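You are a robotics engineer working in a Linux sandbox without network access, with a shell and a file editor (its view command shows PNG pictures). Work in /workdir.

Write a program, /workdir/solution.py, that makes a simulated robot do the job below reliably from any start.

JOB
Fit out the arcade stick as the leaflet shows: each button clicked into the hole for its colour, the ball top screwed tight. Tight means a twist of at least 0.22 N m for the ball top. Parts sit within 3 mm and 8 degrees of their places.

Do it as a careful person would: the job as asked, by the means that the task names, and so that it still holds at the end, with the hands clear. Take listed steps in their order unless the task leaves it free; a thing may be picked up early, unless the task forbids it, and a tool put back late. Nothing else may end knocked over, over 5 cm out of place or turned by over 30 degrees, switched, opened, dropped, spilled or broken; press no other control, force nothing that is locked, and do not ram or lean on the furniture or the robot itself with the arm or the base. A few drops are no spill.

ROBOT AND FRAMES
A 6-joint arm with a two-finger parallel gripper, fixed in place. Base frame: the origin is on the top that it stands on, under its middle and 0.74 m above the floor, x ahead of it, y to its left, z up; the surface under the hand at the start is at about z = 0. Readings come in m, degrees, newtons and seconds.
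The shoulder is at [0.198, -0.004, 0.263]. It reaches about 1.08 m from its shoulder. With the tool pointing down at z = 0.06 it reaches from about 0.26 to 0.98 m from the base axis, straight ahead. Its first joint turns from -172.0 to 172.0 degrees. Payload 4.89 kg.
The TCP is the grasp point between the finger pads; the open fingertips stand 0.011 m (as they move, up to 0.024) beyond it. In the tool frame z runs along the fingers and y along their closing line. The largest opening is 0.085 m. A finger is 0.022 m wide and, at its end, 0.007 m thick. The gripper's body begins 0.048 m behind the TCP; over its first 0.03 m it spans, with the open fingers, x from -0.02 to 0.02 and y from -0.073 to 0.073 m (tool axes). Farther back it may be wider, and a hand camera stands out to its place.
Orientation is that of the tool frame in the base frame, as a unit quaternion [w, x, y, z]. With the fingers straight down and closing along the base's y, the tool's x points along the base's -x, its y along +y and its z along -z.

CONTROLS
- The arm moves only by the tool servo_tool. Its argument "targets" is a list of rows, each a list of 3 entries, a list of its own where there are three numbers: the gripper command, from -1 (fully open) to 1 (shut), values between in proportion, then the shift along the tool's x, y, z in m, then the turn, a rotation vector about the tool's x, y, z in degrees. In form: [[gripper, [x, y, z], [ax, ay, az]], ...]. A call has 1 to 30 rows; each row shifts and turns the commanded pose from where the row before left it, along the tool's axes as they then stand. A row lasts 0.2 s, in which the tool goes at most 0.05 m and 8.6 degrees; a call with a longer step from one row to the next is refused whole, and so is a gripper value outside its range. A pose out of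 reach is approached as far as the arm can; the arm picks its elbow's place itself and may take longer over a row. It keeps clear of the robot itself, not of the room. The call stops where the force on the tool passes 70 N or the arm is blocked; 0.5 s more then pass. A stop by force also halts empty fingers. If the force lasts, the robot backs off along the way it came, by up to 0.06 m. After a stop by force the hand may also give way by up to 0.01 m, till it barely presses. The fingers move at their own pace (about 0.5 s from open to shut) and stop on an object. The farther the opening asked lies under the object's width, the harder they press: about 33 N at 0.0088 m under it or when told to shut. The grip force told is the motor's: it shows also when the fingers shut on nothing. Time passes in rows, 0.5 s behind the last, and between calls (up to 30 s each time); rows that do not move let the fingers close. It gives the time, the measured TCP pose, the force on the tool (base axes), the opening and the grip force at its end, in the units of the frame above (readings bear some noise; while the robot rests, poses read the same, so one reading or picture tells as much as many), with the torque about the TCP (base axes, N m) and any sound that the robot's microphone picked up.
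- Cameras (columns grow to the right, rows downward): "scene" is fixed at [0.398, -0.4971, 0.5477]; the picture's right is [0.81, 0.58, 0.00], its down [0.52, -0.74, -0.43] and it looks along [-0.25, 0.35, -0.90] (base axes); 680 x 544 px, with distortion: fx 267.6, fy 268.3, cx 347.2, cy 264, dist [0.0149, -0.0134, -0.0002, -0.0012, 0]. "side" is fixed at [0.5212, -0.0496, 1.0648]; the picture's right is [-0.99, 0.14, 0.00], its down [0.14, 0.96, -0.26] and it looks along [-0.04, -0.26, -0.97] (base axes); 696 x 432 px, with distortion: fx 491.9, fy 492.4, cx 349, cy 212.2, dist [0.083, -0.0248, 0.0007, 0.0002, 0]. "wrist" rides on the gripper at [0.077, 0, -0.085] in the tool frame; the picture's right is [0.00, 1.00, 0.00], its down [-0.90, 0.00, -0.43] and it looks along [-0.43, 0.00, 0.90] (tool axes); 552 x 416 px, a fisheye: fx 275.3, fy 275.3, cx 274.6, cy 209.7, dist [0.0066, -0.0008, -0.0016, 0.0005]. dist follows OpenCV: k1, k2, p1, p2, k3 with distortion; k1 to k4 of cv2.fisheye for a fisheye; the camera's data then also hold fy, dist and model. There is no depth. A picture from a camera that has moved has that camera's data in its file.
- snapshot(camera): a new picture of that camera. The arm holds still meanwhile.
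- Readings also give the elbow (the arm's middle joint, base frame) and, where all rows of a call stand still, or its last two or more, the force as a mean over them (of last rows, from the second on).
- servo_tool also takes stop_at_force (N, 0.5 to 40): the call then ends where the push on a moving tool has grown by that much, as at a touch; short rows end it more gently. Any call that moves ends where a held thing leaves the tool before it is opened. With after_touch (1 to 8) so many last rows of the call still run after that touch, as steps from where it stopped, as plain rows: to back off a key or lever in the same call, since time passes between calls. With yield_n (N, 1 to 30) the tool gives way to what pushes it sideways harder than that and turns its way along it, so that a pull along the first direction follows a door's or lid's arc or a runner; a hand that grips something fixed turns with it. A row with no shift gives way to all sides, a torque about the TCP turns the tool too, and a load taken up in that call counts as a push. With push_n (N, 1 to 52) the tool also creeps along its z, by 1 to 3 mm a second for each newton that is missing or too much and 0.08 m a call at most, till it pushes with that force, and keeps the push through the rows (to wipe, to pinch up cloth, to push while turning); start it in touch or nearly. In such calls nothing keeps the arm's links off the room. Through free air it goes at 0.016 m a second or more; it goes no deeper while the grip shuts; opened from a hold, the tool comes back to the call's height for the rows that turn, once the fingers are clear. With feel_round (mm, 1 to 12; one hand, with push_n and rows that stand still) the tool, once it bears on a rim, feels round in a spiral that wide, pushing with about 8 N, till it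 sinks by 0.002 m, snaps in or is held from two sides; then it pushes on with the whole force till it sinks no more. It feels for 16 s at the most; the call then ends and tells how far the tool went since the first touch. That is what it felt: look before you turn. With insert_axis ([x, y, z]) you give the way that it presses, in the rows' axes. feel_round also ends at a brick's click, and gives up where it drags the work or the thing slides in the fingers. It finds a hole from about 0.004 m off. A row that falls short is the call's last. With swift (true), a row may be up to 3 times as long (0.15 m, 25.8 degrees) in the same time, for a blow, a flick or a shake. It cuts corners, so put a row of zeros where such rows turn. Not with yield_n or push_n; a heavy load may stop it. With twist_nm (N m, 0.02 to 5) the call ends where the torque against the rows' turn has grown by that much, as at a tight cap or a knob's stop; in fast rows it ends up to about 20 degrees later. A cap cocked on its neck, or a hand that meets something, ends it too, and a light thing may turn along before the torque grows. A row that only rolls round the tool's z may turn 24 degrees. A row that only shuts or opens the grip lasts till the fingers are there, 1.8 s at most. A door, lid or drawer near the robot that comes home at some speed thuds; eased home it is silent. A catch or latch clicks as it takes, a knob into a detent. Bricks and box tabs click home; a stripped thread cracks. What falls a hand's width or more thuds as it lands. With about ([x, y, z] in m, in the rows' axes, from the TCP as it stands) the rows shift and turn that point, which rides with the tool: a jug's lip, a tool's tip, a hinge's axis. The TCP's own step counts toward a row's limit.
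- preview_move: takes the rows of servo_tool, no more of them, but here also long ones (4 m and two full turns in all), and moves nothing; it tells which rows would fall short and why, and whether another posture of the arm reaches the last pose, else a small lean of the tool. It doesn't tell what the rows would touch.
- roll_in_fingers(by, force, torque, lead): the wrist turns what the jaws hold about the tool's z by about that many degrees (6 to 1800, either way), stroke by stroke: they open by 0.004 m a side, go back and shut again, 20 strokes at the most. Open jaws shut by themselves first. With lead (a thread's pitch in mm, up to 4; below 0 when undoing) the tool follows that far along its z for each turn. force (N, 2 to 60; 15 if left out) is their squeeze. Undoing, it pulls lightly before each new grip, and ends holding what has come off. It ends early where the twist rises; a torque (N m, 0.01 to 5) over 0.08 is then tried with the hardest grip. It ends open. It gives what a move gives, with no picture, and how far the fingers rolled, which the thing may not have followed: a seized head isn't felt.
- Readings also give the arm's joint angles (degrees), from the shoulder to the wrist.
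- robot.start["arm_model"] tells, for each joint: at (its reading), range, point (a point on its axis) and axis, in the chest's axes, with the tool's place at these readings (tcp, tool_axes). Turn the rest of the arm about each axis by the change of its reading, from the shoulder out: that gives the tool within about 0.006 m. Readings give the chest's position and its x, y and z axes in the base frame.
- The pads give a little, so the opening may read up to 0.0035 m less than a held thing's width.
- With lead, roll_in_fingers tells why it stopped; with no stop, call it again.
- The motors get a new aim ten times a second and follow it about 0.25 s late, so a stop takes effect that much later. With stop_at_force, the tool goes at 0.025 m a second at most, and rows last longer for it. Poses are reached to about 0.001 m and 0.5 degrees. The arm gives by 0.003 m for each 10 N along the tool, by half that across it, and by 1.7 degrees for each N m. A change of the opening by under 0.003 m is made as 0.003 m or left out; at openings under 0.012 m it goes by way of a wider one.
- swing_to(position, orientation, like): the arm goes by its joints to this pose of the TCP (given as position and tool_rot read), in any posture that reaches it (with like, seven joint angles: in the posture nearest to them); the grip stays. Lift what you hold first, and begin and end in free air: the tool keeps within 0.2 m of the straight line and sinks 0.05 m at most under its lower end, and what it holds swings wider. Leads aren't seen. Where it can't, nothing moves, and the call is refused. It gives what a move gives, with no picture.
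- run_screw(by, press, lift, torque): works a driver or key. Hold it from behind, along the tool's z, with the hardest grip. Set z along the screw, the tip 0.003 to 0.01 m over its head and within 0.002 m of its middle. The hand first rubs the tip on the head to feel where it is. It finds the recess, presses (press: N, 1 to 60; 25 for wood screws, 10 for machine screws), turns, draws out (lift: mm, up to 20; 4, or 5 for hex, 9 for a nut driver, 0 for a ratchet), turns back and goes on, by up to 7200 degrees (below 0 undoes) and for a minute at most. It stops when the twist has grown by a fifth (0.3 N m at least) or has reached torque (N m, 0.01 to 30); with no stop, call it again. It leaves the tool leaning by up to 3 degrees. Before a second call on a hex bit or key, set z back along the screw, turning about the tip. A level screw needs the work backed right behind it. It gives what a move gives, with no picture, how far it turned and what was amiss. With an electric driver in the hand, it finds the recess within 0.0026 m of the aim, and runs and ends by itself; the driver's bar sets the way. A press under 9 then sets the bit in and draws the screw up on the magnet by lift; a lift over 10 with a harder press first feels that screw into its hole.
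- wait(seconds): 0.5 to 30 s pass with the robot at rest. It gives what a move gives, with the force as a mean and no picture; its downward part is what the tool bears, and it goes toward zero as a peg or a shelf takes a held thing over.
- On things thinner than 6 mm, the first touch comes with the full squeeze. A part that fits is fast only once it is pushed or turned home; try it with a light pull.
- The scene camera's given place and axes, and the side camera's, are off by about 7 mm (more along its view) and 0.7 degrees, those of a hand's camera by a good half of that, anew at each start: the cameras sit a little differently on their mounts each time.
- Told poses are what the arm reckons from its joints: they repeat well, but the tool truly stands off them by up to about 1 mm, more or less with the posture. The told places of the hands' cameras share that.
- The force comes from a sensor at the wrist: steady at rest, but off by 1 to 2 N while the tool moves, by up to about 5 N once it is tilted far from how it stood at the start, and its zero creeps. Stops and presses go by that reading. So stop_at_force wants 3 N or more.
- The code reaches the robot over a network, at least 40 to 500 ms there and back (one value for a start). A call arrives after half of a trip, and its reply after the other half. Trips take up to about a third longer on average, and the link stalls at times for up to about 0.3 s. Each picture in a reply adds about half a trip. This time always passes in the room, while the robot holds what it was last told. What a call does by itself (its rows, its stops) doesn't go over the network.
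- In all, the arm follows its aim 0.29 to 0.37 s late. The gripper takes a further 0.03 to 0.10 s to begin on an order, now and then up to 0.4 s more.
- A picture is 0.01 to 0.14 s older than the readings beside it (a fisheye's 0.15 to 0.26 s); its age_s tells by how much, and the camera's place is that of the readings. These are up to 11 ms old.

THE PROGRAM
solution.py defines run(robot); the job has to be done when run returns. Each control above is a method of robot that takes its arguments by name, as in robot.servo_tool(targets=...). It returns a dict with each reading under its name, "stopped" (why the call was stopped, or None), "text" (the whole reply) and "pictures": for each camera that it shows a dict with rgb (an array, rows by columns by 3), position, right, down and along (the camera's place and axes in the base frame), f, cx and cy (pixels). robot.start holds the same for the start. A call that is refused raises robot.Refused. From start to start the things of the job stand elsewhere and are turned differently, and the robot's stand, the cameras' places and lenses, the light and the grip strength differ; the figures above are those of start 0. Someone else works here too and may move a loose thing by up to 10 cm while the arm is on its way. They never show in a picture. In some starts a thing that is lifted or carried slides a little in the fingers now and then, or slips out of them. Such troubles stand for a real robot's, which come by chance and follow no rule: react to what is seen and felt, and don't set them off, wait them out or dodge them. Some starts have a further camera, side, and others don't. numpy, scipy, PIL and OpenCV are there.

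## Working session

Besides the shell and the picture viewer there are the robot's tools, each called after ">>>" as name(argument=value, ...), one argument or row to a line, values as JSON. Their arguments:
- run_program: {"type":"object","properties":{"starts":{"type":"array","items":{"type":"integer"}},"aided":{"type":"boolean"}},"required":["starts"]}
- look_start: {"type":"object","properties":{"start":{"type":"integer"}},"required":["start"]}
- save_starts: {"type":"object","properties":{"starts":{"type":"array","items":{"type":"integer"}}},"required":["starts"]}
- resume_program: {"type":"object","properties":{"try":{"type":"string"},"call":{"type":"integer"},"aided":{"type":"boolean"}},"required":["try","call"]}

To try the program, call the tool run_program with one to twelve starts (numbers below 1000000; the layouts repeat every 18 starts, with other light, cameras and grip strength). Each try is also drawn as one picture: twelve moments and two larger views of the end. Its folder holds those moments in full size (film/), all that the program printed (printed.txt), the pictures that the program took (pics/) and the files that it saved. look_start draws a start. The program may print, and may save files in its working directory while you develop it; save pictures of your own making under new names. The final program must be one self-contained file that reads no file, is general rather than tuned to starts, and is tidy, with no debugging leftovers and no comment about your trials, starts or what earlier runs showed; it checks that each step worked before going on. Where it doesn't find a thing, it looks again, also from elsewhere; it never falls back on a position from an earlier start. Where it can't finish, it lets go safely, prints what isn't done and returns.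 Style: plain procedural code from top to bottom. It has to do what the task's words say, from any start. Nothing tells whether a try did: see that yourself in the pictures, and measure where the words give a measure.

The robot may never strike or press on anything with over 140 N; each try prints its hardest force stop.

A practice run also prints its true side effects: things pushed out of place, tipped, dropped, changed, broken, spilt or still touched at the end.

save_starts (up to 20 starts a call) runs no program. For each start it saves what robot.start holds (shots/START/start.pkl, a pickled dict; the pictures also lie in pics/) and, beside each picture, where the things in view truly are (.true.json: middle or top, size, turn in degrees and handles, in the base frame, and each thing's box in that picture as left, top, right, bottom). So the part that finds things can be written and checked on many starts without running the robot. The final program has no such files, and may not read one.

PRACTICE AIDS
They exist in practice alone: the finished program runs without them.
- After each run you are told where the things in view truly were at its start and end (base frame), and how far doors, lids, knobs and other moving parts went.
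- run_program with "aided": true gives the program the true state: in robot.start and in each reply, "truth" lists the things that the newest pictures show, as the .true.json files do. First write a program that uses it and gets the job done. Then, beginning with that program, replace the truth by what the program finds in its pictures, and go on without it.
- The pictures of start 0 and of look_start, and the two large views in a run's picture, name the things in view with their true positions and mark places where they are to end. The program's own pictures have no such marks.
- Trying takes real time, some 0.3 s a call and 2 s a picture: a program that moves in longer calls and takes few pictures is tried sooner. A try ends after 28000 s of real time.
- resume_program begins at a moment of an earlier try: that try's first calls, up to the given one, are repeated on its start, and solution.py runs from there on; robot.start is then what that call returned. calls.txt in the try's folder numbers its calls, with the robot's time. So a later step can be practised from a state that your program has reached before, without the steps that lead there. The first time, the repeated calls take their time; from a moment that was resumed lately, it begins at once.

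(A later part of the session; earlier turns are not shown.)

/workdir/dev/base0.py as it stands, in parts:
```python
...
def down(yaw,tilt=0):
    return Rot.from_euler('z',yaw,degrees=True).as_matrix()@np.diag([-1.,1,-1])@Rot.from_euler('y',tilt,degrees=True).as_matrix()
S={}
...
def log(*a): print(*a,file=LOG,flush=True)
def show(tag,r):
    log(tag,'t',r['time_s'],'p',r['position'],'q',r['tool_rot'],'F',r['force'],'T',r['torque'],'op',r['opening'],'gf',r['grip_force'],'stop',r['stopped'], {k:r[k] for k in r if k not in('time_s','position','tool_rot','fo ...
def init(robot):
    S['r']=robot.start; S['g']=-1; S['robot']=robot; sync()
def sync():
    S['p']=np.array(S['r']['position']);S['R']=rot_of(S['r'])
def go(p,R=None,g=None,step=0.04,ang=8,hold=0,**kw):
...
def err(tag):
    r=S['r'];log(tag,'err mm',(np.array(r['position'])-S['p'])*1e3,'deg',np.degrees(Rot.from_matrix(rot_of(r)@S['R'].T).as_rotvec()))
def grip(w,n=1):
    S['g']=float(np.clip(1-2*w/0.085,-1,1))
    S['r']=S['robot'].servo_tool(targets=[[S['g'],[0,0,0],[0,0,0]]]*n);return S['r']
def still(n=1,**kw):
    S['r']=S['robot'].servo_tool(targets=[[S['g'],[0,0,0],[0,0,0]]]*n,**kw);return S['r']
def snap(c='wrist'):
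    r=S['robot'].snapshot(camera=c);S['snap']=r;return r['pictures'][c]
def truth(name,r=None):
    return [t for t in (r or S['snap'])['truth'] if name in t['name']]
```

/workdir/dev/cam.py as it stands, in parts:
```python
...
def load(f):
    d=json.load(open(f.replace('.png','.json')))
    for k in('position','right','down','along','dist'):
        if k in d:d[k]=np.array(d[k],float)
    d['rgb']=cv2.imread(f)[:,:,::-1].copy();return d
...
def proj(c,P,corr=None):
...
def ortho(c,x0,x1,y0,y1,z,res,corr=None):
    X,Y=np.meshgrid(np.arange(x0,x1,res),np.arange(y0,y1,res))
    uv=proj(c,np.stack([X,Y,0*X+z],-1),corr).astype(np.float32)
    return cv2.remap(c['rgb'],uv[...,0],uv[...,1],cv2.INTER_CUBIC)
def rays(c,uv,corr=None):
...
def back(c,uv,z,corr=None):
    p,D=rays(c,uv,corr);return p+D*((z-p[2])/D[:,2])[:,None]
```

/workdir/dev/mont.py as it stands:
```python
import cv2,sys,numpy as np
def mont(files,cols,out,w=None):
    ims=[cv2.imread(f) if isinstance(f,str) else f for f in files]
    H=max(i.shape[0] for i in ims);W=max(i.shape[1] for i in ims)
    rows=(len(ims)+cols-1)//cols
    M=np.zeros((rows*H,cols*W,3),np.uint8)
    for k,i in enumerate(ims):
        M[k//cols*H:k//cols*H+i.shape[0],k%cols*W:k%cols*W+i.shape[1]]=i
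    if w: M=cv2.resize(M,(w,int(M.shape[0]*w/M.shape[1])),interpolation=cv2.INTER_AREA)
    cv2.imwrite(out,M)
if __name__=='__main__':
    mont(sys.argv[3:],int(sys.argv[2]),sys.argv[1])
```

View /workdir/dev/m1.png

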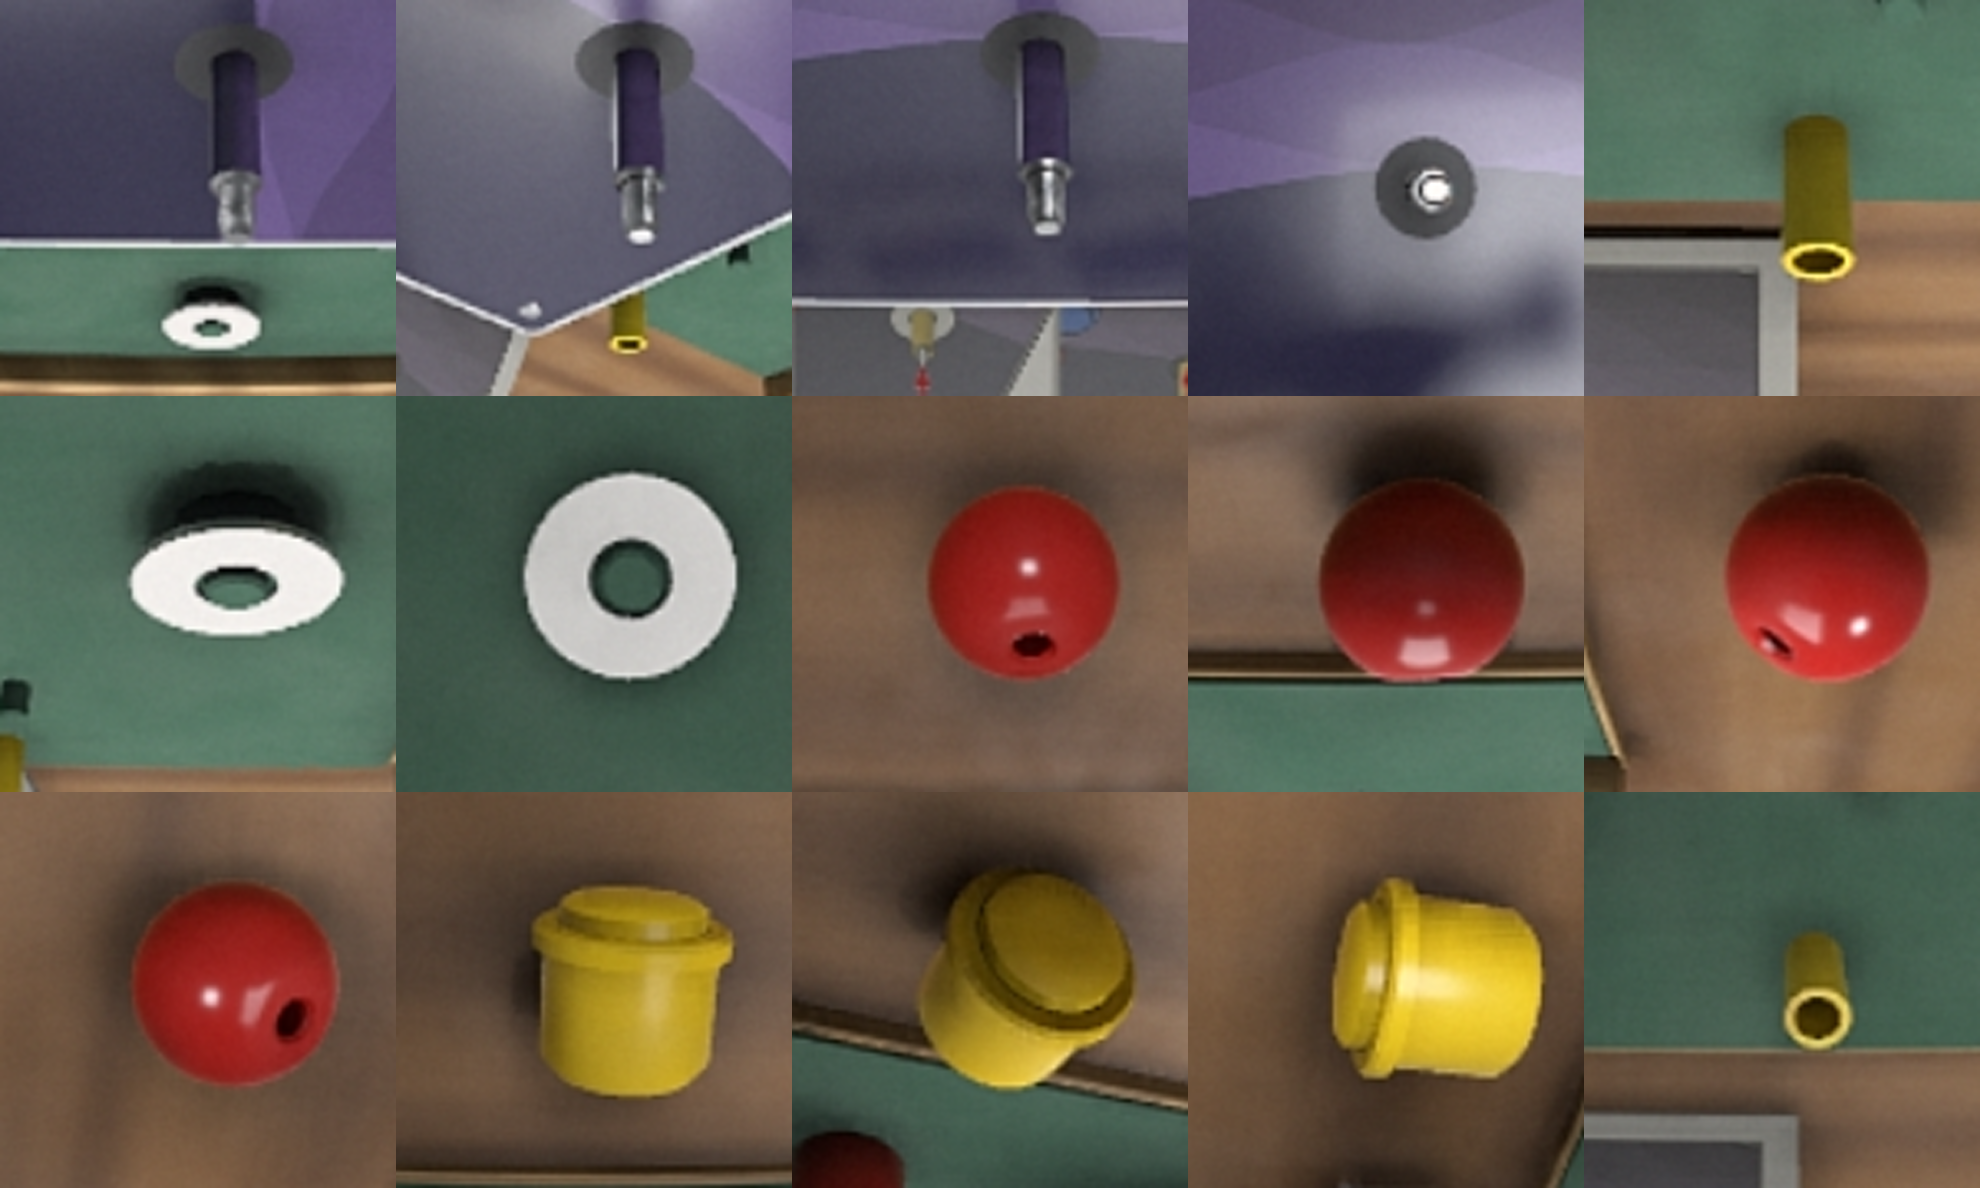

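```bash
cd /workdir; cat > dev/calib.py <<'E'
import sys;sys.path.insert(0,'/workdir/dev')
from cam import *
from scipy.optimize import least_squares
from scipy.ndimage import map_coordinates
H0=np.array([[113.4,22.1],[77.4,29.1],[41.5,29.1],[5.5,15.3],[106.4,-17.2],[70.4,-10.2],[34.5,-10.2],[-1.5,-23.9]])*1e-3
a=np.linspace(0,2*np.pi,36,endpoint=False);U=np.stack([np.cos(a),np.sin(a),0*a],-1)
def calib(cs,H):
    x=np.r_[np.zeros(6),0.06,0.015,H.ravel()]
    for it,w in enumerate([0.008,0.005,0.003,0.002,0.0015,0.0015]):
        obs=[]
        for ci,c in enumerate(cs):
            g=(c['rgb']/255.)**2.2;g=g.mean(2)
            for k in range(8):
                C=np.r_[x[8+2*k:10+2*k],x[6]];rr=x[7]+np.linspace(-w,w,61)
                uv=proj(c,C+U[:,None]*rr[None,:,None],x[:6]);v=map_coordinates(g,[uv[...,1],uv[...,0]],order=3)
                d=np.gradient(v,axis=1);j=d.argmax(1)
                for i in range(36):
                    if 0<j[i]<60: obs.append((ci,k,*uv[i,j[i]]))
        obs=np.array(obs)
        def res(x):
            o=[]
            for ci,c in enumerate(cs):
                m=obs[obs[:,0]==ci];P=back(c,m[:,2:],x[6],x[:6]);C=x[8:24].reshape(8,2)[m[:,1].astype(int)]
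                o.append(np.linalg.norm(P[:,:2]-C,axis=1)-x[7])
            return np.r_[np.concatenate(o)*1e3/0.2,x[:3]/0.004,x[3:6]/0.007]
        s=least_squares(res,x,loss='soft_l1',x_scale=1e-3);x=s.x
    print(x[:3]*1e3,np.degrees(x[3:6]),x[6:8],np.median(abs(s.fun))*0.2)
    return x
def tri(cs,uvs,corr):
    A=np.zeros((3,3));b=np.zeros(3)
    for c,uv in zip(cs,uvs):
        p,D=rays(c,uv,corr);M=np.eye(3)-np.outer(D[0],D[0]);A+=M;b+=M@p
    P=np.linalg.solve(A,b);return P,[np.round(proj(c,P,corr)-uv,1).tolist() for c,uv in zip(cs,uvs)]
if __name__=='__main__':
    L=lambda i:load(f'runs/007_start6/pics/{i:03d}_wrist.png')
    x=calib([L(i) for i in(3,6,8,11,13,16)],np.array([0.63,-0.255])-H0);corr=x[:6];np.save('dev/corr6.npy',corr)
    print(-(x[8:].reshape(8,2)-[0.63,-0.255])*1e3)
    px=lambda k,u,v:np.array([((u-396*(k%5))+0.5)/3.3-0.5+215,((v-396*(k//5))+0.5)/3.3-0.5+150])
    cs=[L(i) for i in(19,22,24,27)]
    print('tip',tri(cs[1:],[px(1,641,236),px(2,1047,228),px(3,1434,190)],corr))
    print('shoulder',tri(cs,[px(0,236,180),px(1,639,177),px(2,1045,169),px(3,1432,190)],corr))
    print('base',tri(cs,[px(0,234,61),px(1,635,59),px(2,1041,51),px(3,1425,187)],corr))
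    print('washer',tri([L(34),L(36)],[px(5,237,579),px(6,631,576)],corr))
    print('sleeve top',tri([L(31),L(29)],[px(4,1819,260),px(14,1818,1017)],corr))
    print('ball',tri([L(i) for i in(38,41,44,47)],[px(7,1024,583),px(8,1422,582),px(9,1827,577),px(10,236,983)],corr))
    print('ballhole',tri([L(i) for i in(38,44,47)],[px(7,1033,644),px(9,1775,641),px(10,291,1018)],corr))
E
python3 dev/calib.py
```

```text
[-6.146   0.3218  9.58  ] [-0.4738 -0.1758 -0.0486] [0.0598 0.0149] 0.14859321275793608
[[112.4673  22.322 ]
 [ 76.6661  29.2704]
 [ 40.7947  29.3441]
 [  5.086   15.5572]
 [105.5336 -16.9311]
 [ 69.7359  -9.9898]
 [ 33.9219  -9.8655]
 [ -1.8658 -23.5047]]
tip (array([ 0.7152, -0.2529,  0.0986]), [[0.1, 0.2], [-0.3, -0.2], [0.1, 0.1]])
shoulder (array([ 0.7152, -0.2529,  0.0868]), [[-0.4, 0.2], [0.2, 0.2], [-0.2, -0.4], [-0.1, -0.1]])
base (array([ 0.7151, -0.2527,  0.0597]), [[-0.4, 0.5], [0.2, 0.1], [-0.6, -0.6], [0.0, 0.1]])
washer (array([ 0.9105, -0.2544,  0.0196]), [[0.3, 0.0], [-0.3, 0.0]])
sleeve top (array([ 0.8434, -0.3739,  0.0361]), [[-0.2, -0.0], [0.2, -0.0]])
ball (array([ 0.8685, -0.0589,  0.0167]), [[0.0, -0.0], [-0.0, -0.3], [-0.3, 0.2], [-0.1, 0.1]])
ballhole (array([ 0.8696, -0.0672,  0.0282]), [[-0.1, 0.1], [0.2, -0.0], [0.2, -0.0]])
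```

```bash
cd /workdir; cat > dev/e5.py <<'E'
def tip(w): return np.interp(w,[0,0.014,0.033,0.045,0.06,0.085],[0.024,0.0243,0.0233,0.0218,0.019,0.011])
def run(robot):
    init(robot)
    go([0.5,-0.3,0.36]);go([0.7,-0.3,0.25],down(-45));snap()
    sh=np.array([0.665,-0.3027])
    c=np.array(truth('sleeve')[0]['centre']);top=0.037
    grip(0.035);go([*c[:2],0.13],hold=1);go([*c[:2],top-0.012+tip(0.014)],hold=1);snap()
    show('grip',grip(0));snap()
    go([*c[:2],0.165]);go([*sh,0.165],hold=1);snap()
    z0=0.099+0.029-0.012+tip(0.014)
    go([*sh,z0+0.004],hold=1);err('over');snap()
    for i in range(10):
        r=go(S['p']-[0,0,0.004],stop_at_force=5,step=0.002);show('down %.4f'%(z0-S['p'][2]),r)
        if r['stopped']:
            show('feel',still(3,push_n=6,feel_round=3));sync();break
    snap();show('open',grip(0.03));go([*sh,0.17],hold=1);snap();log(truth('sleeve'))
    c=np.array(truth('washer')[0]['centre'])
    grip(0.056);go([*c[:2],0.17],hold=1);go([*c[:2],0.02-0.004+tip(0.038)],hold=1);snap()
    show('grip',grip(0));snap()
    go([*c[:2],0.15]);go([*sh,0.15],hold=1);snap();log(truth('washer'))
    z0=0.099-0.003+tip(0.038)
    go([*sh,z0+0.004],hold=1);err('over');snap()
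    for i in range(9):
        r=go(S['p']-[0,0,0.004],stop_at_force=4,step=0.002);show('down %.4f'%(z0-S['p'][2]),r)
        if r['stopped']:
            snap();log(truth('washer'))
            show('feel',still(3,push_n=4,feel_round=3));sync();break
    snap();show('open',grip(0.05));go([*sh,0.17],hold=1);snap();log(truth('washer'))
    c=np.array(truth('ball')[0]['centre'])
    grip(0.056);go([*c[:2],0.17],hold=1);go([*c[:2],0.0225-0.009+tip(0.035)],hold=1);snap()
    show('grip',grip(0));snap()
    go([*c[:2],0.15]);go([*sh,0.15],hold=1);snap();log(truth('ball'))
    z0=0.099+0.0145-0.009+tip(0.035)
    go([*sh,z0+0.004],hold=1);err('over');snap()
    for i in range(4):
        r=go(S['p']-[0,0,0.004],stop_at_force=4,step=0.002);show('down %.4f'%(z0-S['p'][2]),r)
        if r['stopped']:break
    snap();log(truth('ball'))
    for i in range(4):
        S['r']=robot.roll_in_fingers(by=720,force=20,torque=0.3,lead=1.0);show('roll',S['r']);sync();snap();log(truth('ball'))
    grip(0.06);go([*sh,0.2]);snap();log(truth('ball'))
E
cat dev/base0.py dev/e5.py > solution.py
```

```text
(no output)
```

>>> run_program(
  starts=[0],
  aided=true,
)

```text
start 0: the program ran to its end; ended at 254 s after 77 calls; force stops 0; side effects: none; picture: runs/008_start0/film.png
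truly, at the start (base frame, m): shaft sleeve middle [0.784, -0.35, 0.023], turned -80.0 degrees; dust washer middle [0.86, -0.305, 0.02], turned -180.0 degrees; red arcade button middle [0.367, -0.263, 0.023], turned 165.0 degrees; orange arcade button middle [0.188, -0.276, 0.015], turned 91.0 degrees; yellow arcade button middle [0.189, -0.344, 0.015], turned -66.0 degrees; white arcade button middle [0.258, -0.422, 0.023], turned -165.0 degrees; blue arcade button middle [0.362, -0.324, 0.023], turned -87.0 degrees; teal arcade button middle [0.258, -0.174, 0.023], turned -69.0 degrees; green arcade button middle [0.309, -0.397, 0.023], turned 82.0 degrees; white arcade button middle [0.347, -0.169, 0.023], turned 85.0 degrees; ball top middle [0.78, -0.179, 0.024], turned -178.0 degrees
truly, at the end (base frame, m): shaft sleeve middle [0.665, -0.302, 0.074], turned -75.0 degrees; dust washer middle [0.665, -0.303, 0.061], turned -180.0 degrees; red arcade button middle [0.367, -0.263, 0.023], turned 165.0 degrees; orange arcade button middle [0.188, -0.276, 0.015], turned 91.0 degrees; yellow arcade button middle [0.189, -0.344, 0.015], turned -66.0 degrees; white arcade button middle [0.258, -0.422, 0.023], turned -165.0 degrees; blue arcade button middle [0.362, -0.324, 0.023], turned -87.0 degrees; teal arcade button middle [0.258, -0.174, 0.023], turned -69.0 degrees; green arcade button middle [0.309, -0.397, 0.023], turned 82.0 degrees; white arcade button middle [0.347, -0.169, 0.023], turned 85.0 degrees; ball top middle [0.665, -0.302, 0.105], turned 166.0 degrees; arcade stick case middle [0.58, -0.305, 0.054], turned -180.0 degrees; green project board middle [0.58, -0.305, 0.012], turned -180.0 degrees; leaflet middle [0.58, -0.565, 0.133], turned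 180.0 degrees
```

```bash
cd /workdir; d=$(ls -d runs/* | tail -1); sed -e 's/the force on the tool changed by as much as was asked; the commanded pose now lies on the row.s line, as far along as the tool got/TOUCH/g' $d/log.txt | cut -c1-420; ls $d/pics/*.png | xargs -n1 basename | tr '\n' ' '
```

```text
grip t 11.4 p [0.7837, -0.35, 0.0489] q [0.0, 0.383, 0.924, 0.001] F [0.9, -0.5, 0.5] T [0.07, 0.12, 0.0] op 0.0141 gf 32.9 stop None {'mean force': [1.14, -0.31, 0.64]}
over err mm [0.1 0.2 0.2] deg [ 0.1058 -0.0438 -0.0282]
down 0.0000 t 17.8 p [0.6649, -0.3025, 0.1405] q [0.0, 0.383, 0.924, 0.001] F [0.9, -0.5, 0.2] T [0.08, 0.12, 0.01] op 0.0141 gf 32.7 stop None {}
down 0.0040 t 19.2 p [0.6649, -0.3023, 0.1364] q [0.0, 0.383, 0.924, 0.001] F [0.8, -0.4, 0.2] T [0.07, 0.12, 0.02] op 0.0141 gf 32.7 stop None {}
down 0.0080 t 20.6 p [0.6647, -0.3024, 0.1323] q [0.0, 0.383, 0.924, 0.001] F [0.7, -0.2, 0.6] T [0.03, 0.1, 0.0] op 0.0141 gf 32.6 stop None {}
down 0.0120 t 21.9 p [0.665, -0.3024, 0.129] q [0.0, 0.383, 0.924, 0.001] F [1.0, -0.9, 0.0] T [0.13, 0.15, 0.01] op 0.0141 gf 32.9 stop None {}
down 0.0160 t 23.5 p [0.6648, -0.3025, 0.1247] q [0.0, 0.383, 0.924, 0.001] F [0.5, -0.8, 0.3] T [0.06, 0.09, 0.01] op 0.0141 gf 32.6 stop None {}
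down 0.0200 t 24.8 p [0.665, -0.3028, 0.121] q [0.0, 0.383, 0.924, 0.001] F [0.7, 0.1, 0.5] T [-0.02, 0.09, 0.01] op 0.0141 gf 32.9 stop None {}
down 0.0240 t 26.2 p [0.6649, -0.3028, 0.1171] q [0.0, 0.383, 0.924, 0.001] F [1.4, -0.2, 0.2] T [0.03, 0.19, 0.0] op 0.0141 gf 32.7 stop None {}
down 0.0280 t 27.6 p [0.6651, -0.3025, 0.1131] q [0.0, 0.383, 0.924, 0.001] F [1.2, -0.7, 0.0] T [0.11, 0.18, 0.0] op 0.0141 gf 32.9 stop None {}
down 0.0320 t 29.0 p [0.665, -0.3026, 0.1088] q [0.0, 0.383, 0.924, 0.001] F [1.2, -0.3, 0.2] T [0.03, 0.15, 0.01] op 0.0141 gf 32.8 stop None {}
down 0.0360 t 30.4 p [0.6649, -0.3024, 0.1051] q [0.0, 0.383, 0.924, 0.001] F [0.8, -0.1, 0.3] T [0.01, 0.12, 0.01] op 0.0141 gf 32.3 stop None {}
open t 31.8 p [0.6649, -0.3024, 0.105] q [0.0, 0.383, 0.924, 0.001] F [0.8, -0.3, 0.2] T [0.05, 0.11, 0.01] op 0.03 gf 0.1 stop None {'mean force': [0.94, -0.09, 0.28]}
[{'name': 'shaft sleeve', 'centre': [0.665, -0.303, 0.075], 'size': [0.014, 0.014, 0.029], 'yaw': -75.0, 'tilt': 0, 'foot_top_z': [0.06, 0.089]}]
grip t 40.4 p [0.8596, -0.3045, 0.0399] q [0.0, 0.383, 0.924, 0.001] F [0.9, -0.4, -0.2] T [0.06, 0.13, 0.01] op 0.0376 gf 32.6 stop None {'mean force': [0.75, -0.4, -0.17]}
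[{'name': 'dust washer', 'centre': [0.665, -0.303, 0.131], 'size': [0.038, 0.036, 0.002], 'yaw': 180.0, 'tilt': 1, 'foot_top_z': [0.13, 0.133]}]
over err mm [-0.3    0.3    1.025] deg [ 0.1058 -0.0438 -0.0282]
down 0.0000 t 47.0 p [0.6645, -0.3026, 0.1199] q [0.0, 0.383, 0.924, 0.001] F [0.2, -0.6, 0.1] T [0.1, 0.02, 0.02] op 0.0376 gf 32.9 stop None {}
down 0.0040 t 48.4 p [0.6645, -0.3028, 0.1159] q [0.0, 0.383, 0.924, 0.001] F [0.8, -0.1, -0.1] T [0.05, 0.1, 0.0] op 0.0376 gf 32.9 stop None {}
down 0.0080 t 49.8 p [0.6648, -0.3028, 0.1118] q [0.0, 0.383, 0.924, 0.001] F [0.8, -0.7, 0.2] T [0.11, 0.11, 0.0] op 0.0376 gf 33.3 stop None {}
down 0.0120 t 51.1 p [0.6645, -0.3027, 0.1085] q [0.0, 0.383, 0.924, 0.001] F [1.0, -0.3, 0.3] T [0.04, 0.14, 0.0] op 0.0376 gf 33.2 stop None {}
down 0.0160 t 52.5 p [0.6648, -0.3028, 0.1046] q [0.0, 0.383, 0.924, 0.001] F [0.7, -0.3, 1.1] T [0.04, 0.1, 0.03] op 0.0376 gf 32.4 stop None {}
down 0.0200 t 53.9 p [0.6648, -0.3029, 0.1007] q [0.0, 0.383, 0.924, 0.001] F [1.2, -0.7, 0.2] T [0.11, 0.15, 0.01] op 0.0376 gf 32.8 stop None {}
down 0.0240 t 55.3 p [0.6647, -0.3028, 0.0964] q [0.0, 0.383, 0.924, 0.001] F [1.1, 0.2, 0.2] T [-0.02, 0.16, 0.01] op 0.0376 gf 32.8 stop None {}
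down 0.0280 t 56.6 p [0.6647, -0.3029, 0.0925] q [0.0, 0.383, 0.924, 0.001] F [1.3, -0.3, -0.5] T [0.05, 0.19, 0.02] op 0.0376 gf 31.9 stop None {}
down 0.0320 t 58.0 p [0.6649, -0.3026, 0.0886] q [0.0, 0.383, 0.924, 0.001] F [1.0, -0.1, 0.1] T [0.03, 0.13, 0.02] op 0.0376 gf 33.0 stop None {}
open t 59.4 p [0.6649, -0.3026, 0.0885] q [0.0, 0.383, 0.924, 0.001] F [1.1, -0.1, 0.5] T [0.03, 0.14, 0.01] op 0.0502 gf 0.1 stop None {'mean force': [1.14, -0.14, 0.2]}
[{'name': 'dust washer', 'centre': [0.665, -0.303, 0.061], 'size': [0.038, 0.036, 0.002], 'yaw': 180.0, 'tilt': 0, 'foot_top_z': [0.06, 0.062]}]
grip t 67.6 p [0.7796, -0.1789, 0.0385] q [0.0, 0.383, 0.924, 0.001] F [1.5, 0.1, -0.4] T [-0.06, 0.21, 0.0] op 0.0346 gf 32.4 stop None {'mean force': [1.08, 0.08, -0.22]}
[{'name': 'ball top', 'centre': [0.665, -0.303, 0.138], 'size': [0.035, 0.035, 0.032], 'yaw': -178.0, 'tilt': 0, 'foot_top_z': [0.121, 0.154]}]
over err mm [0.   0.4  2.05] deg [ 0.1058 -0.0438 -0.0282]
down 0.0000 t 74.2 p [0.6648, -0.3023, 0.1293] q [0.0, 0.383, 0.924, 0.001] F [1.3, -0.5, 0.0] T [0.08, 0.2, 0.01] op 0.0346 gf 32.9 stop None {}
down 0.0021 t 75.9 p [0.6648, -0.3024, 0.1254] q [0.0, 0.383, 0.924, 0.001] F [0.3, -0.5, -1.3] T [0.07, 0.1, 0.02] op 0.0346 gf 32.9 stop stopped in row 3: TOUCH {'stopped in row 3': "TOUCH"}
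[{'name': 'ball top', 'centre': [0.665, -0.303, 0.111], 'size': [0.035, 0.035, 0.032], 'yaw': -177.0, 'tilt': 0, 'foot_top_z': [0.095, 0.127]}]
roll t 128.6 p [0.6647, -0.3026, 0.1239] q [-0.004, 0.384, 0.923, 0.009] F [0.7, -1.2, 0.4] T [0.18, 0.1, -0.01] op 0.0509 gf 0.2 stop None {'mean force': [0.67, -1.09, 0.35], 'fingers rolled': 720.0, 'strokes': 6}
[{'name': 'ball top', 'centre': [0.665, -0.303, 0.109], 'size': [0.035, 0.035, 0.032], 'yaw': -178.0, 'tilt': 0, 'foot_top_z': [0.093, 0.125]}]
roll t 182.6 p [0.6649, -0.303, 0.1221] q [-0.002, 0.381, 0.925, 0.013] F [0.0, 0.1, 0.1] T [0.0, 0.01, 0.01] op 0.0509 gf 0.0 stop None {'mean force': [0.12, 0.16, 0.12], 'fingers rolled': 720.0, 'strokes': 6}
[{'name': 'ball top', 'centre': [0.665, -0.303, 0.107], 'size': [0.035, 0.035, 0.032], 'yaw': -175.0, 'tilt': 0, 'foot_top_z': [0.091, 0.123]}]
roll t 237.3 p [0.6647, -0.3026, 0.1197] q [0.0, 0.38, 0.925, 0.018] F [1.3, -1.1, -0.1] T [0.14, 0.18, 0.0] op 0.0505 gf 0.0 stop None {'mean force': [1.19, -1.08, 0.0], 'fingers rolled': 720.0, 'strokes': 6}
[{'name': 'ball top', 'centre': [0.665, -0.302, 0.105], 'size': [0.035, 0.035, 0.032], 'yaw': -169.0, 'tilt': 0, 'foot_top_z': [0.089, 0.121]}]
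roll t 251.2 p [0.665, -0.3024, 0.1199] q [-0.004, 0.573, 0.819, 0.018] F [1.2, -0.2, -0.3] T [0.03, 0.16, -0.01] op 0.0505 gf 0.1 stop the twist at the wrist rose to the torque asked for {'mean force': [0.96, -0.34, -0.19], 'fingers rolled': 8.0, 'strokes': 2}
[{'name': 'ball top', 'centre': [0.665, -0.302, 0.105], 'size': [0.035, 0.035, 0.032], 'yaw': 166.0, 'tilt': 0, 'foot_top_z': [0.089, 0.121]}]
[{'name': 'ball top', 'centre': [0.665, -0.302, 0.105], 'size': [0.035, 0.035, 0.032], 'yaw': 166.0, 'tilt': 0, 'foot_top_z': [0.089, 0.121]}]
000_scene.png 000_side.png 000_wrist.png 004_wrist.png 008_wrist.png 011_wrist.png 014_wrist.png 017_wrist.png 030_wrist.png 034_wrist.png 039_wrist.png 041_wrist.png 045_wrist.png 047_wrist.png 059_wrist.png 063_wrist.png 068_wrist.png 070_wrist.png 074_wrist.png 076_wrist.png 079_wrist.png 082_wrist.png 085_wrist.png 088_wrist.png 091_wrist.png 094_wrist.png 
```

```bash
cd /workdir; cat > dev/handgeo.py <<'E'
import sys;sys.path.insert(0,'dev')
from cam import *
from mont import mont
out=[]
for s in range(18):
    d=pickle.load(open(f'shots/{s}/start.pkl','rb'));w,x,y,z=d['tool_rot'];R=Rot.from_quat([x,y,z,w]).as_matrix();c=d['pictures']['scene']
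    v=R.T@(c['position']-d['position'])-[0,0,-0.1];print(s,v.round(2),round(c['f']/np.linalg.norm(v)))
for s,ax in [(9,0),(12,0),(14,0),(10,1),(1,1),(4,1)]:
    d=pickle.load(open(f'shots/{s}/start.pkl','rb'));w,x,y,z=d['tool_rot'];R=Rot.from_quat([x,y,z,w]).as_matrix();c=d['pictures']['scene']
    A,Z=np.meshgrid(np.arange(-0.13,0.13,0.0005),np.arange(-0.3,0.03,0.0005));P=np.zeros(A.shape+(3,));P[...,ax]=A;P[...,2]=Z
    uv=proj(c,P@R.T+d['position']).astype(np.float32);im=cv2.remap(c['rgb'],uv[...,0],uv[...,1],cv2.INTER_CUBIC)
    im=(255*(im/255.)**0.6).astype(np.uint8)[:,:,::-1].copy()
    for a in range(-120,121,20): cv2.line(im,(260+2*a,0),(260+2*a,660),(0,255,255) if a%100 else (0,0,255),1)
    for a in range(-300,21,20): cv2.line(im,(0,600+2*a),(520,600+2*a),(0,255,255) if a%100 else (0,0,255),1)
    out.append(im)
mont(out,3,'dev/m1.png')
E
python3 dev/handgeo.py
```

```text
0 [-0.22 -0.02 -0.08] 1143
1 [ 0.14  0.36 -0.28] 600
2 [-0.03  1.13 -0.28] 243
3 [ 0.11 -0.13 -0.17] 1387
4 [ 0.33 -0.25 -0.11] 655
5 [ 0.41  0.32 -0.24] 558
6 [ 0.07 -0.62 -0.32] 456
7 [-0.12  1.07 -0.1 ] 299
8 [ 0.2   0.47 -0.13] 557
9 [-0.02 -0.28 -0.24] 767
10 [ 0.35 -0.06 -0.13] 809
11 [-0.09 -0.12 -0.26] 1101
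12 [ 0.15  0.46 -0.09] 578
13 [ 0.41 -0.37 -0.09] 479
14 [-0.01  0.83 -0.09] 386
15 [ 0.15 -0.32 -0.28] 760
16 [ 0.09 -0.38 -0.27] 618
17 [-0.21 -0.21 -0.31] 675
```

View /workdir/dev/m1.png

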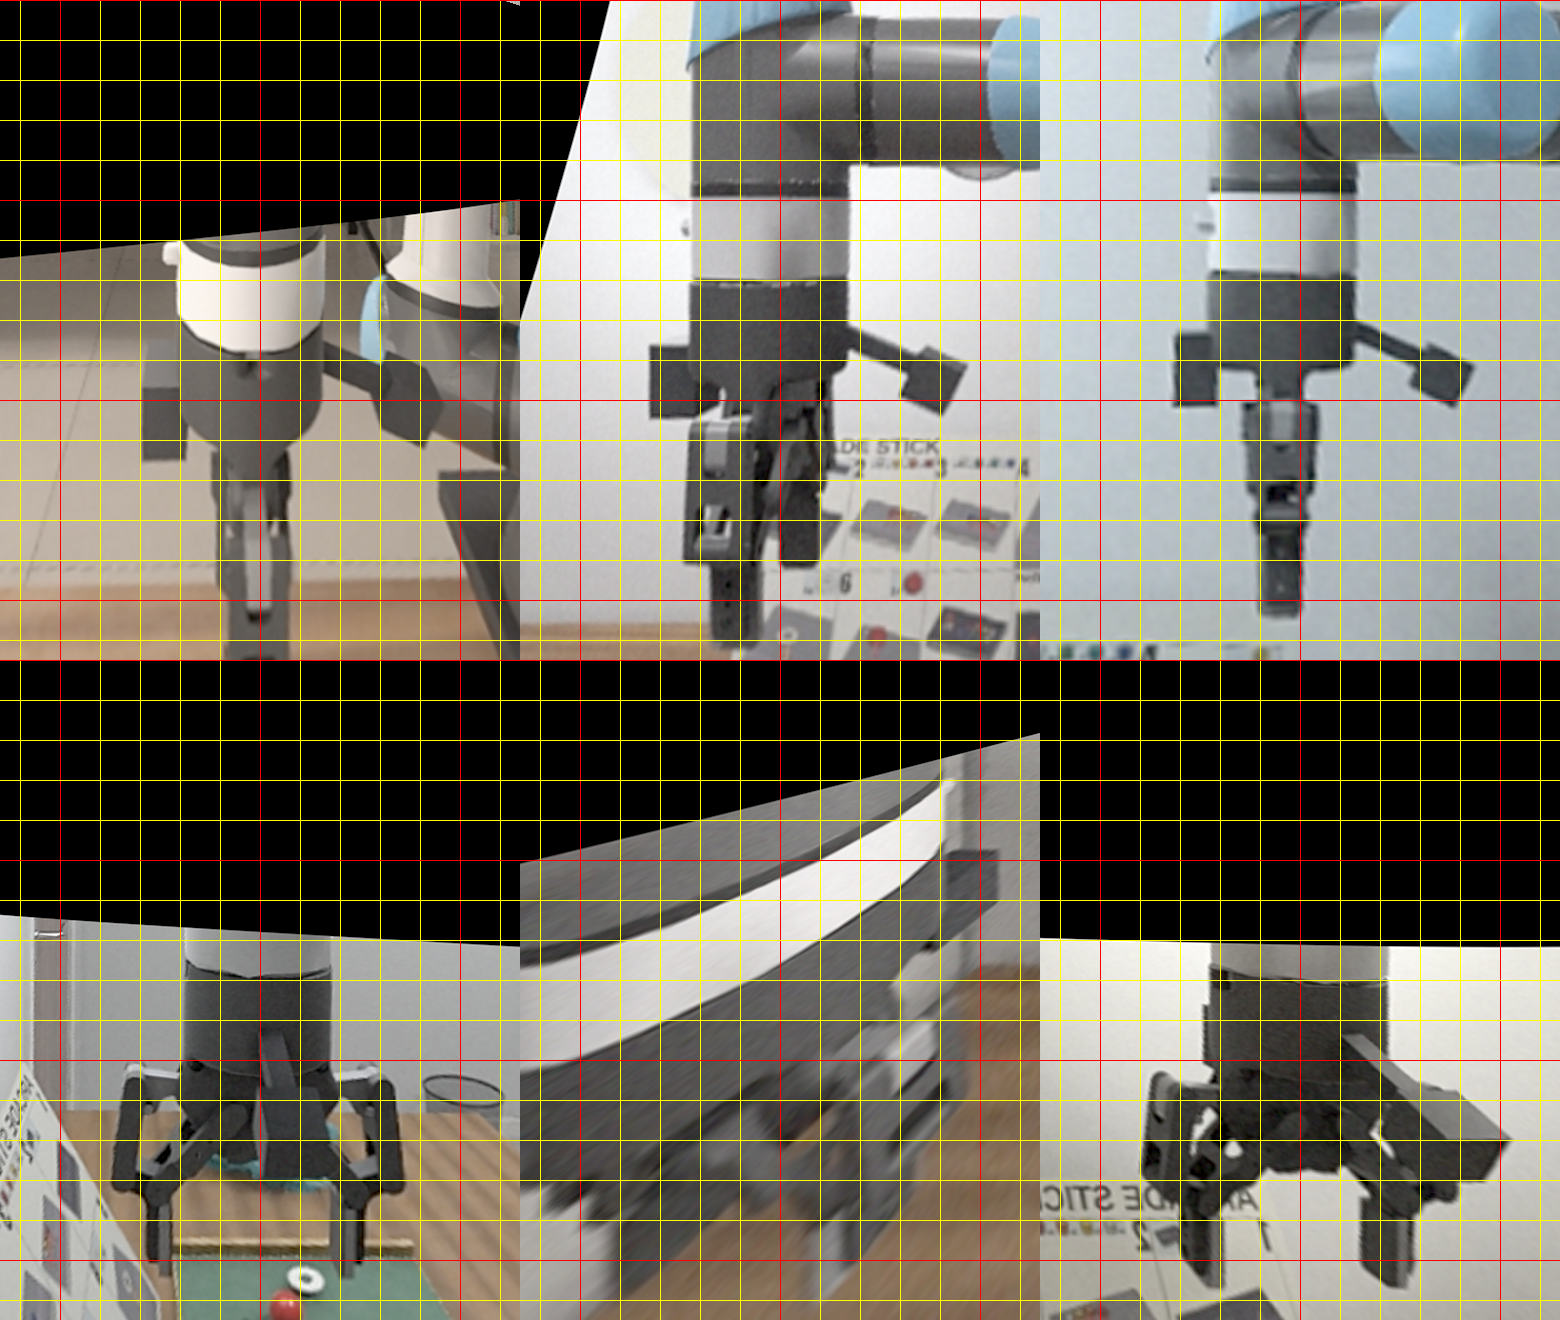

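```bash
cd /workdir; cat > dev/layouts.py <<'E'
import json,glob,numpy as np
def things(s):
    T={}
    for f in glob.glob(f'/workdir/shots/{s%18}/pics/*.true.json'):
        for t in json.load(open(f))['things']: T[(t['name'],tuple(t['centre']))]=t
    return list(T.values())
def case(s):
    w=[t for t in things(s) if t['name']=='dust washer'][0]
    yaw=-45 if s%18==11 else -90 if s%18 in(1,4,5,15,17) else 180
    a=np.radians(yaw)
    return np.array(w['centre'][:2])+0.28*np.array([np.cos(a),np.sin(a)]),a
def frame(s):
    c,a=case(s);return np.r_[c,0],np.array([[np.cos(a),-np.sin(a),0],[np.sin(a),np.cos(a),0],[0,0,1]])
E
cat > dev/geo2.py <<'E'
import sys;sys.path.insert(0,'dev')
from cam import *
from mont import mont
from layouts import *
print([ (s,[t['yaw'] for t in things(s) if t['name']=='dust washer']) for s in range(18)])
out=[]
for s,cam in [(0,'scene'),(0,'side'),(3,'scene'),(6,'scene'),(9,'scene'),(16,'scene')]:
    c=pickle.load(open(f'shots/{s}/start.pkl','rb'))['pictures'][cam]
    im=ortho(c,-0.25,0.25,-0.25,0.25,0.1,0.001);im=(255*(im/255.)**0.6).astype(np.uint8)[:,:,::-1].copy()
    for a in range(0,500,50): cv2.line(im,(a,0),(a,500),(0,255,255) if a!=250 else (0,0,255),1);cv2.line(im,(0,a),(500,a),(0,255,255) if a!=250 else (0,0,255),1)
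    out.append(im)
mont(out,3,'dev/m1.png')
out=[]
for s in range(18):
    o,R=frame(s);P=pickle.load(open(f'shots/{s}/start.pkl','rb'))['pictures']
    best=None
    for k,c in P.items():
        X,T=np.meshgrid(np.arange(-0.31,0.23,0.001),np.arange(0.16,-0.02,-0.001));an=np.radians(28)
        Q=np.stack([X,0.1635+T*np.sin(an),T*np.cos(an)],-1)@R.T+o
        uv=proj(c,Q).astype(np.float32);im=cv2.remap(c['rgb'],uv[...,0],uv[...,1],cv2.INTER_CUBIC)
        sc=np.linalg.norm(uv[60,400]-uv[100,400])*np.linalg.norm(uv[60,400]-uv[60,440])*(im[80,460].sum()>0)*(0.1 if k=='wrist' and s not in(1,4) else 1)
        if best is None or sc>best[0]:best=(sc,im)
    out.append(cv2.putText(best[1][:,:,::-1].copy(),str(s),(5,20),0,0.7,(0,0,255),2))
mont(out,3,'dev/m2.png')
E
python3 dev/geo2.py
```

```text
[(0, [-180.0]), (1, [-90.0]), (2, [-180.0]), (3, [180.0]), (4, [-90.0]), (5, [-90.0]), (6, [180.0]), (7, [-180.0]), (8, [-180.0]), (9, [-180.0]), (10, [-180.0]), (11, [-45.0]), (12, [-180.0]), (13, [-180.0]), (14, [-180.0]), (15, [-90.0]), (16, [180.0]), (17, [-90.0])]
```

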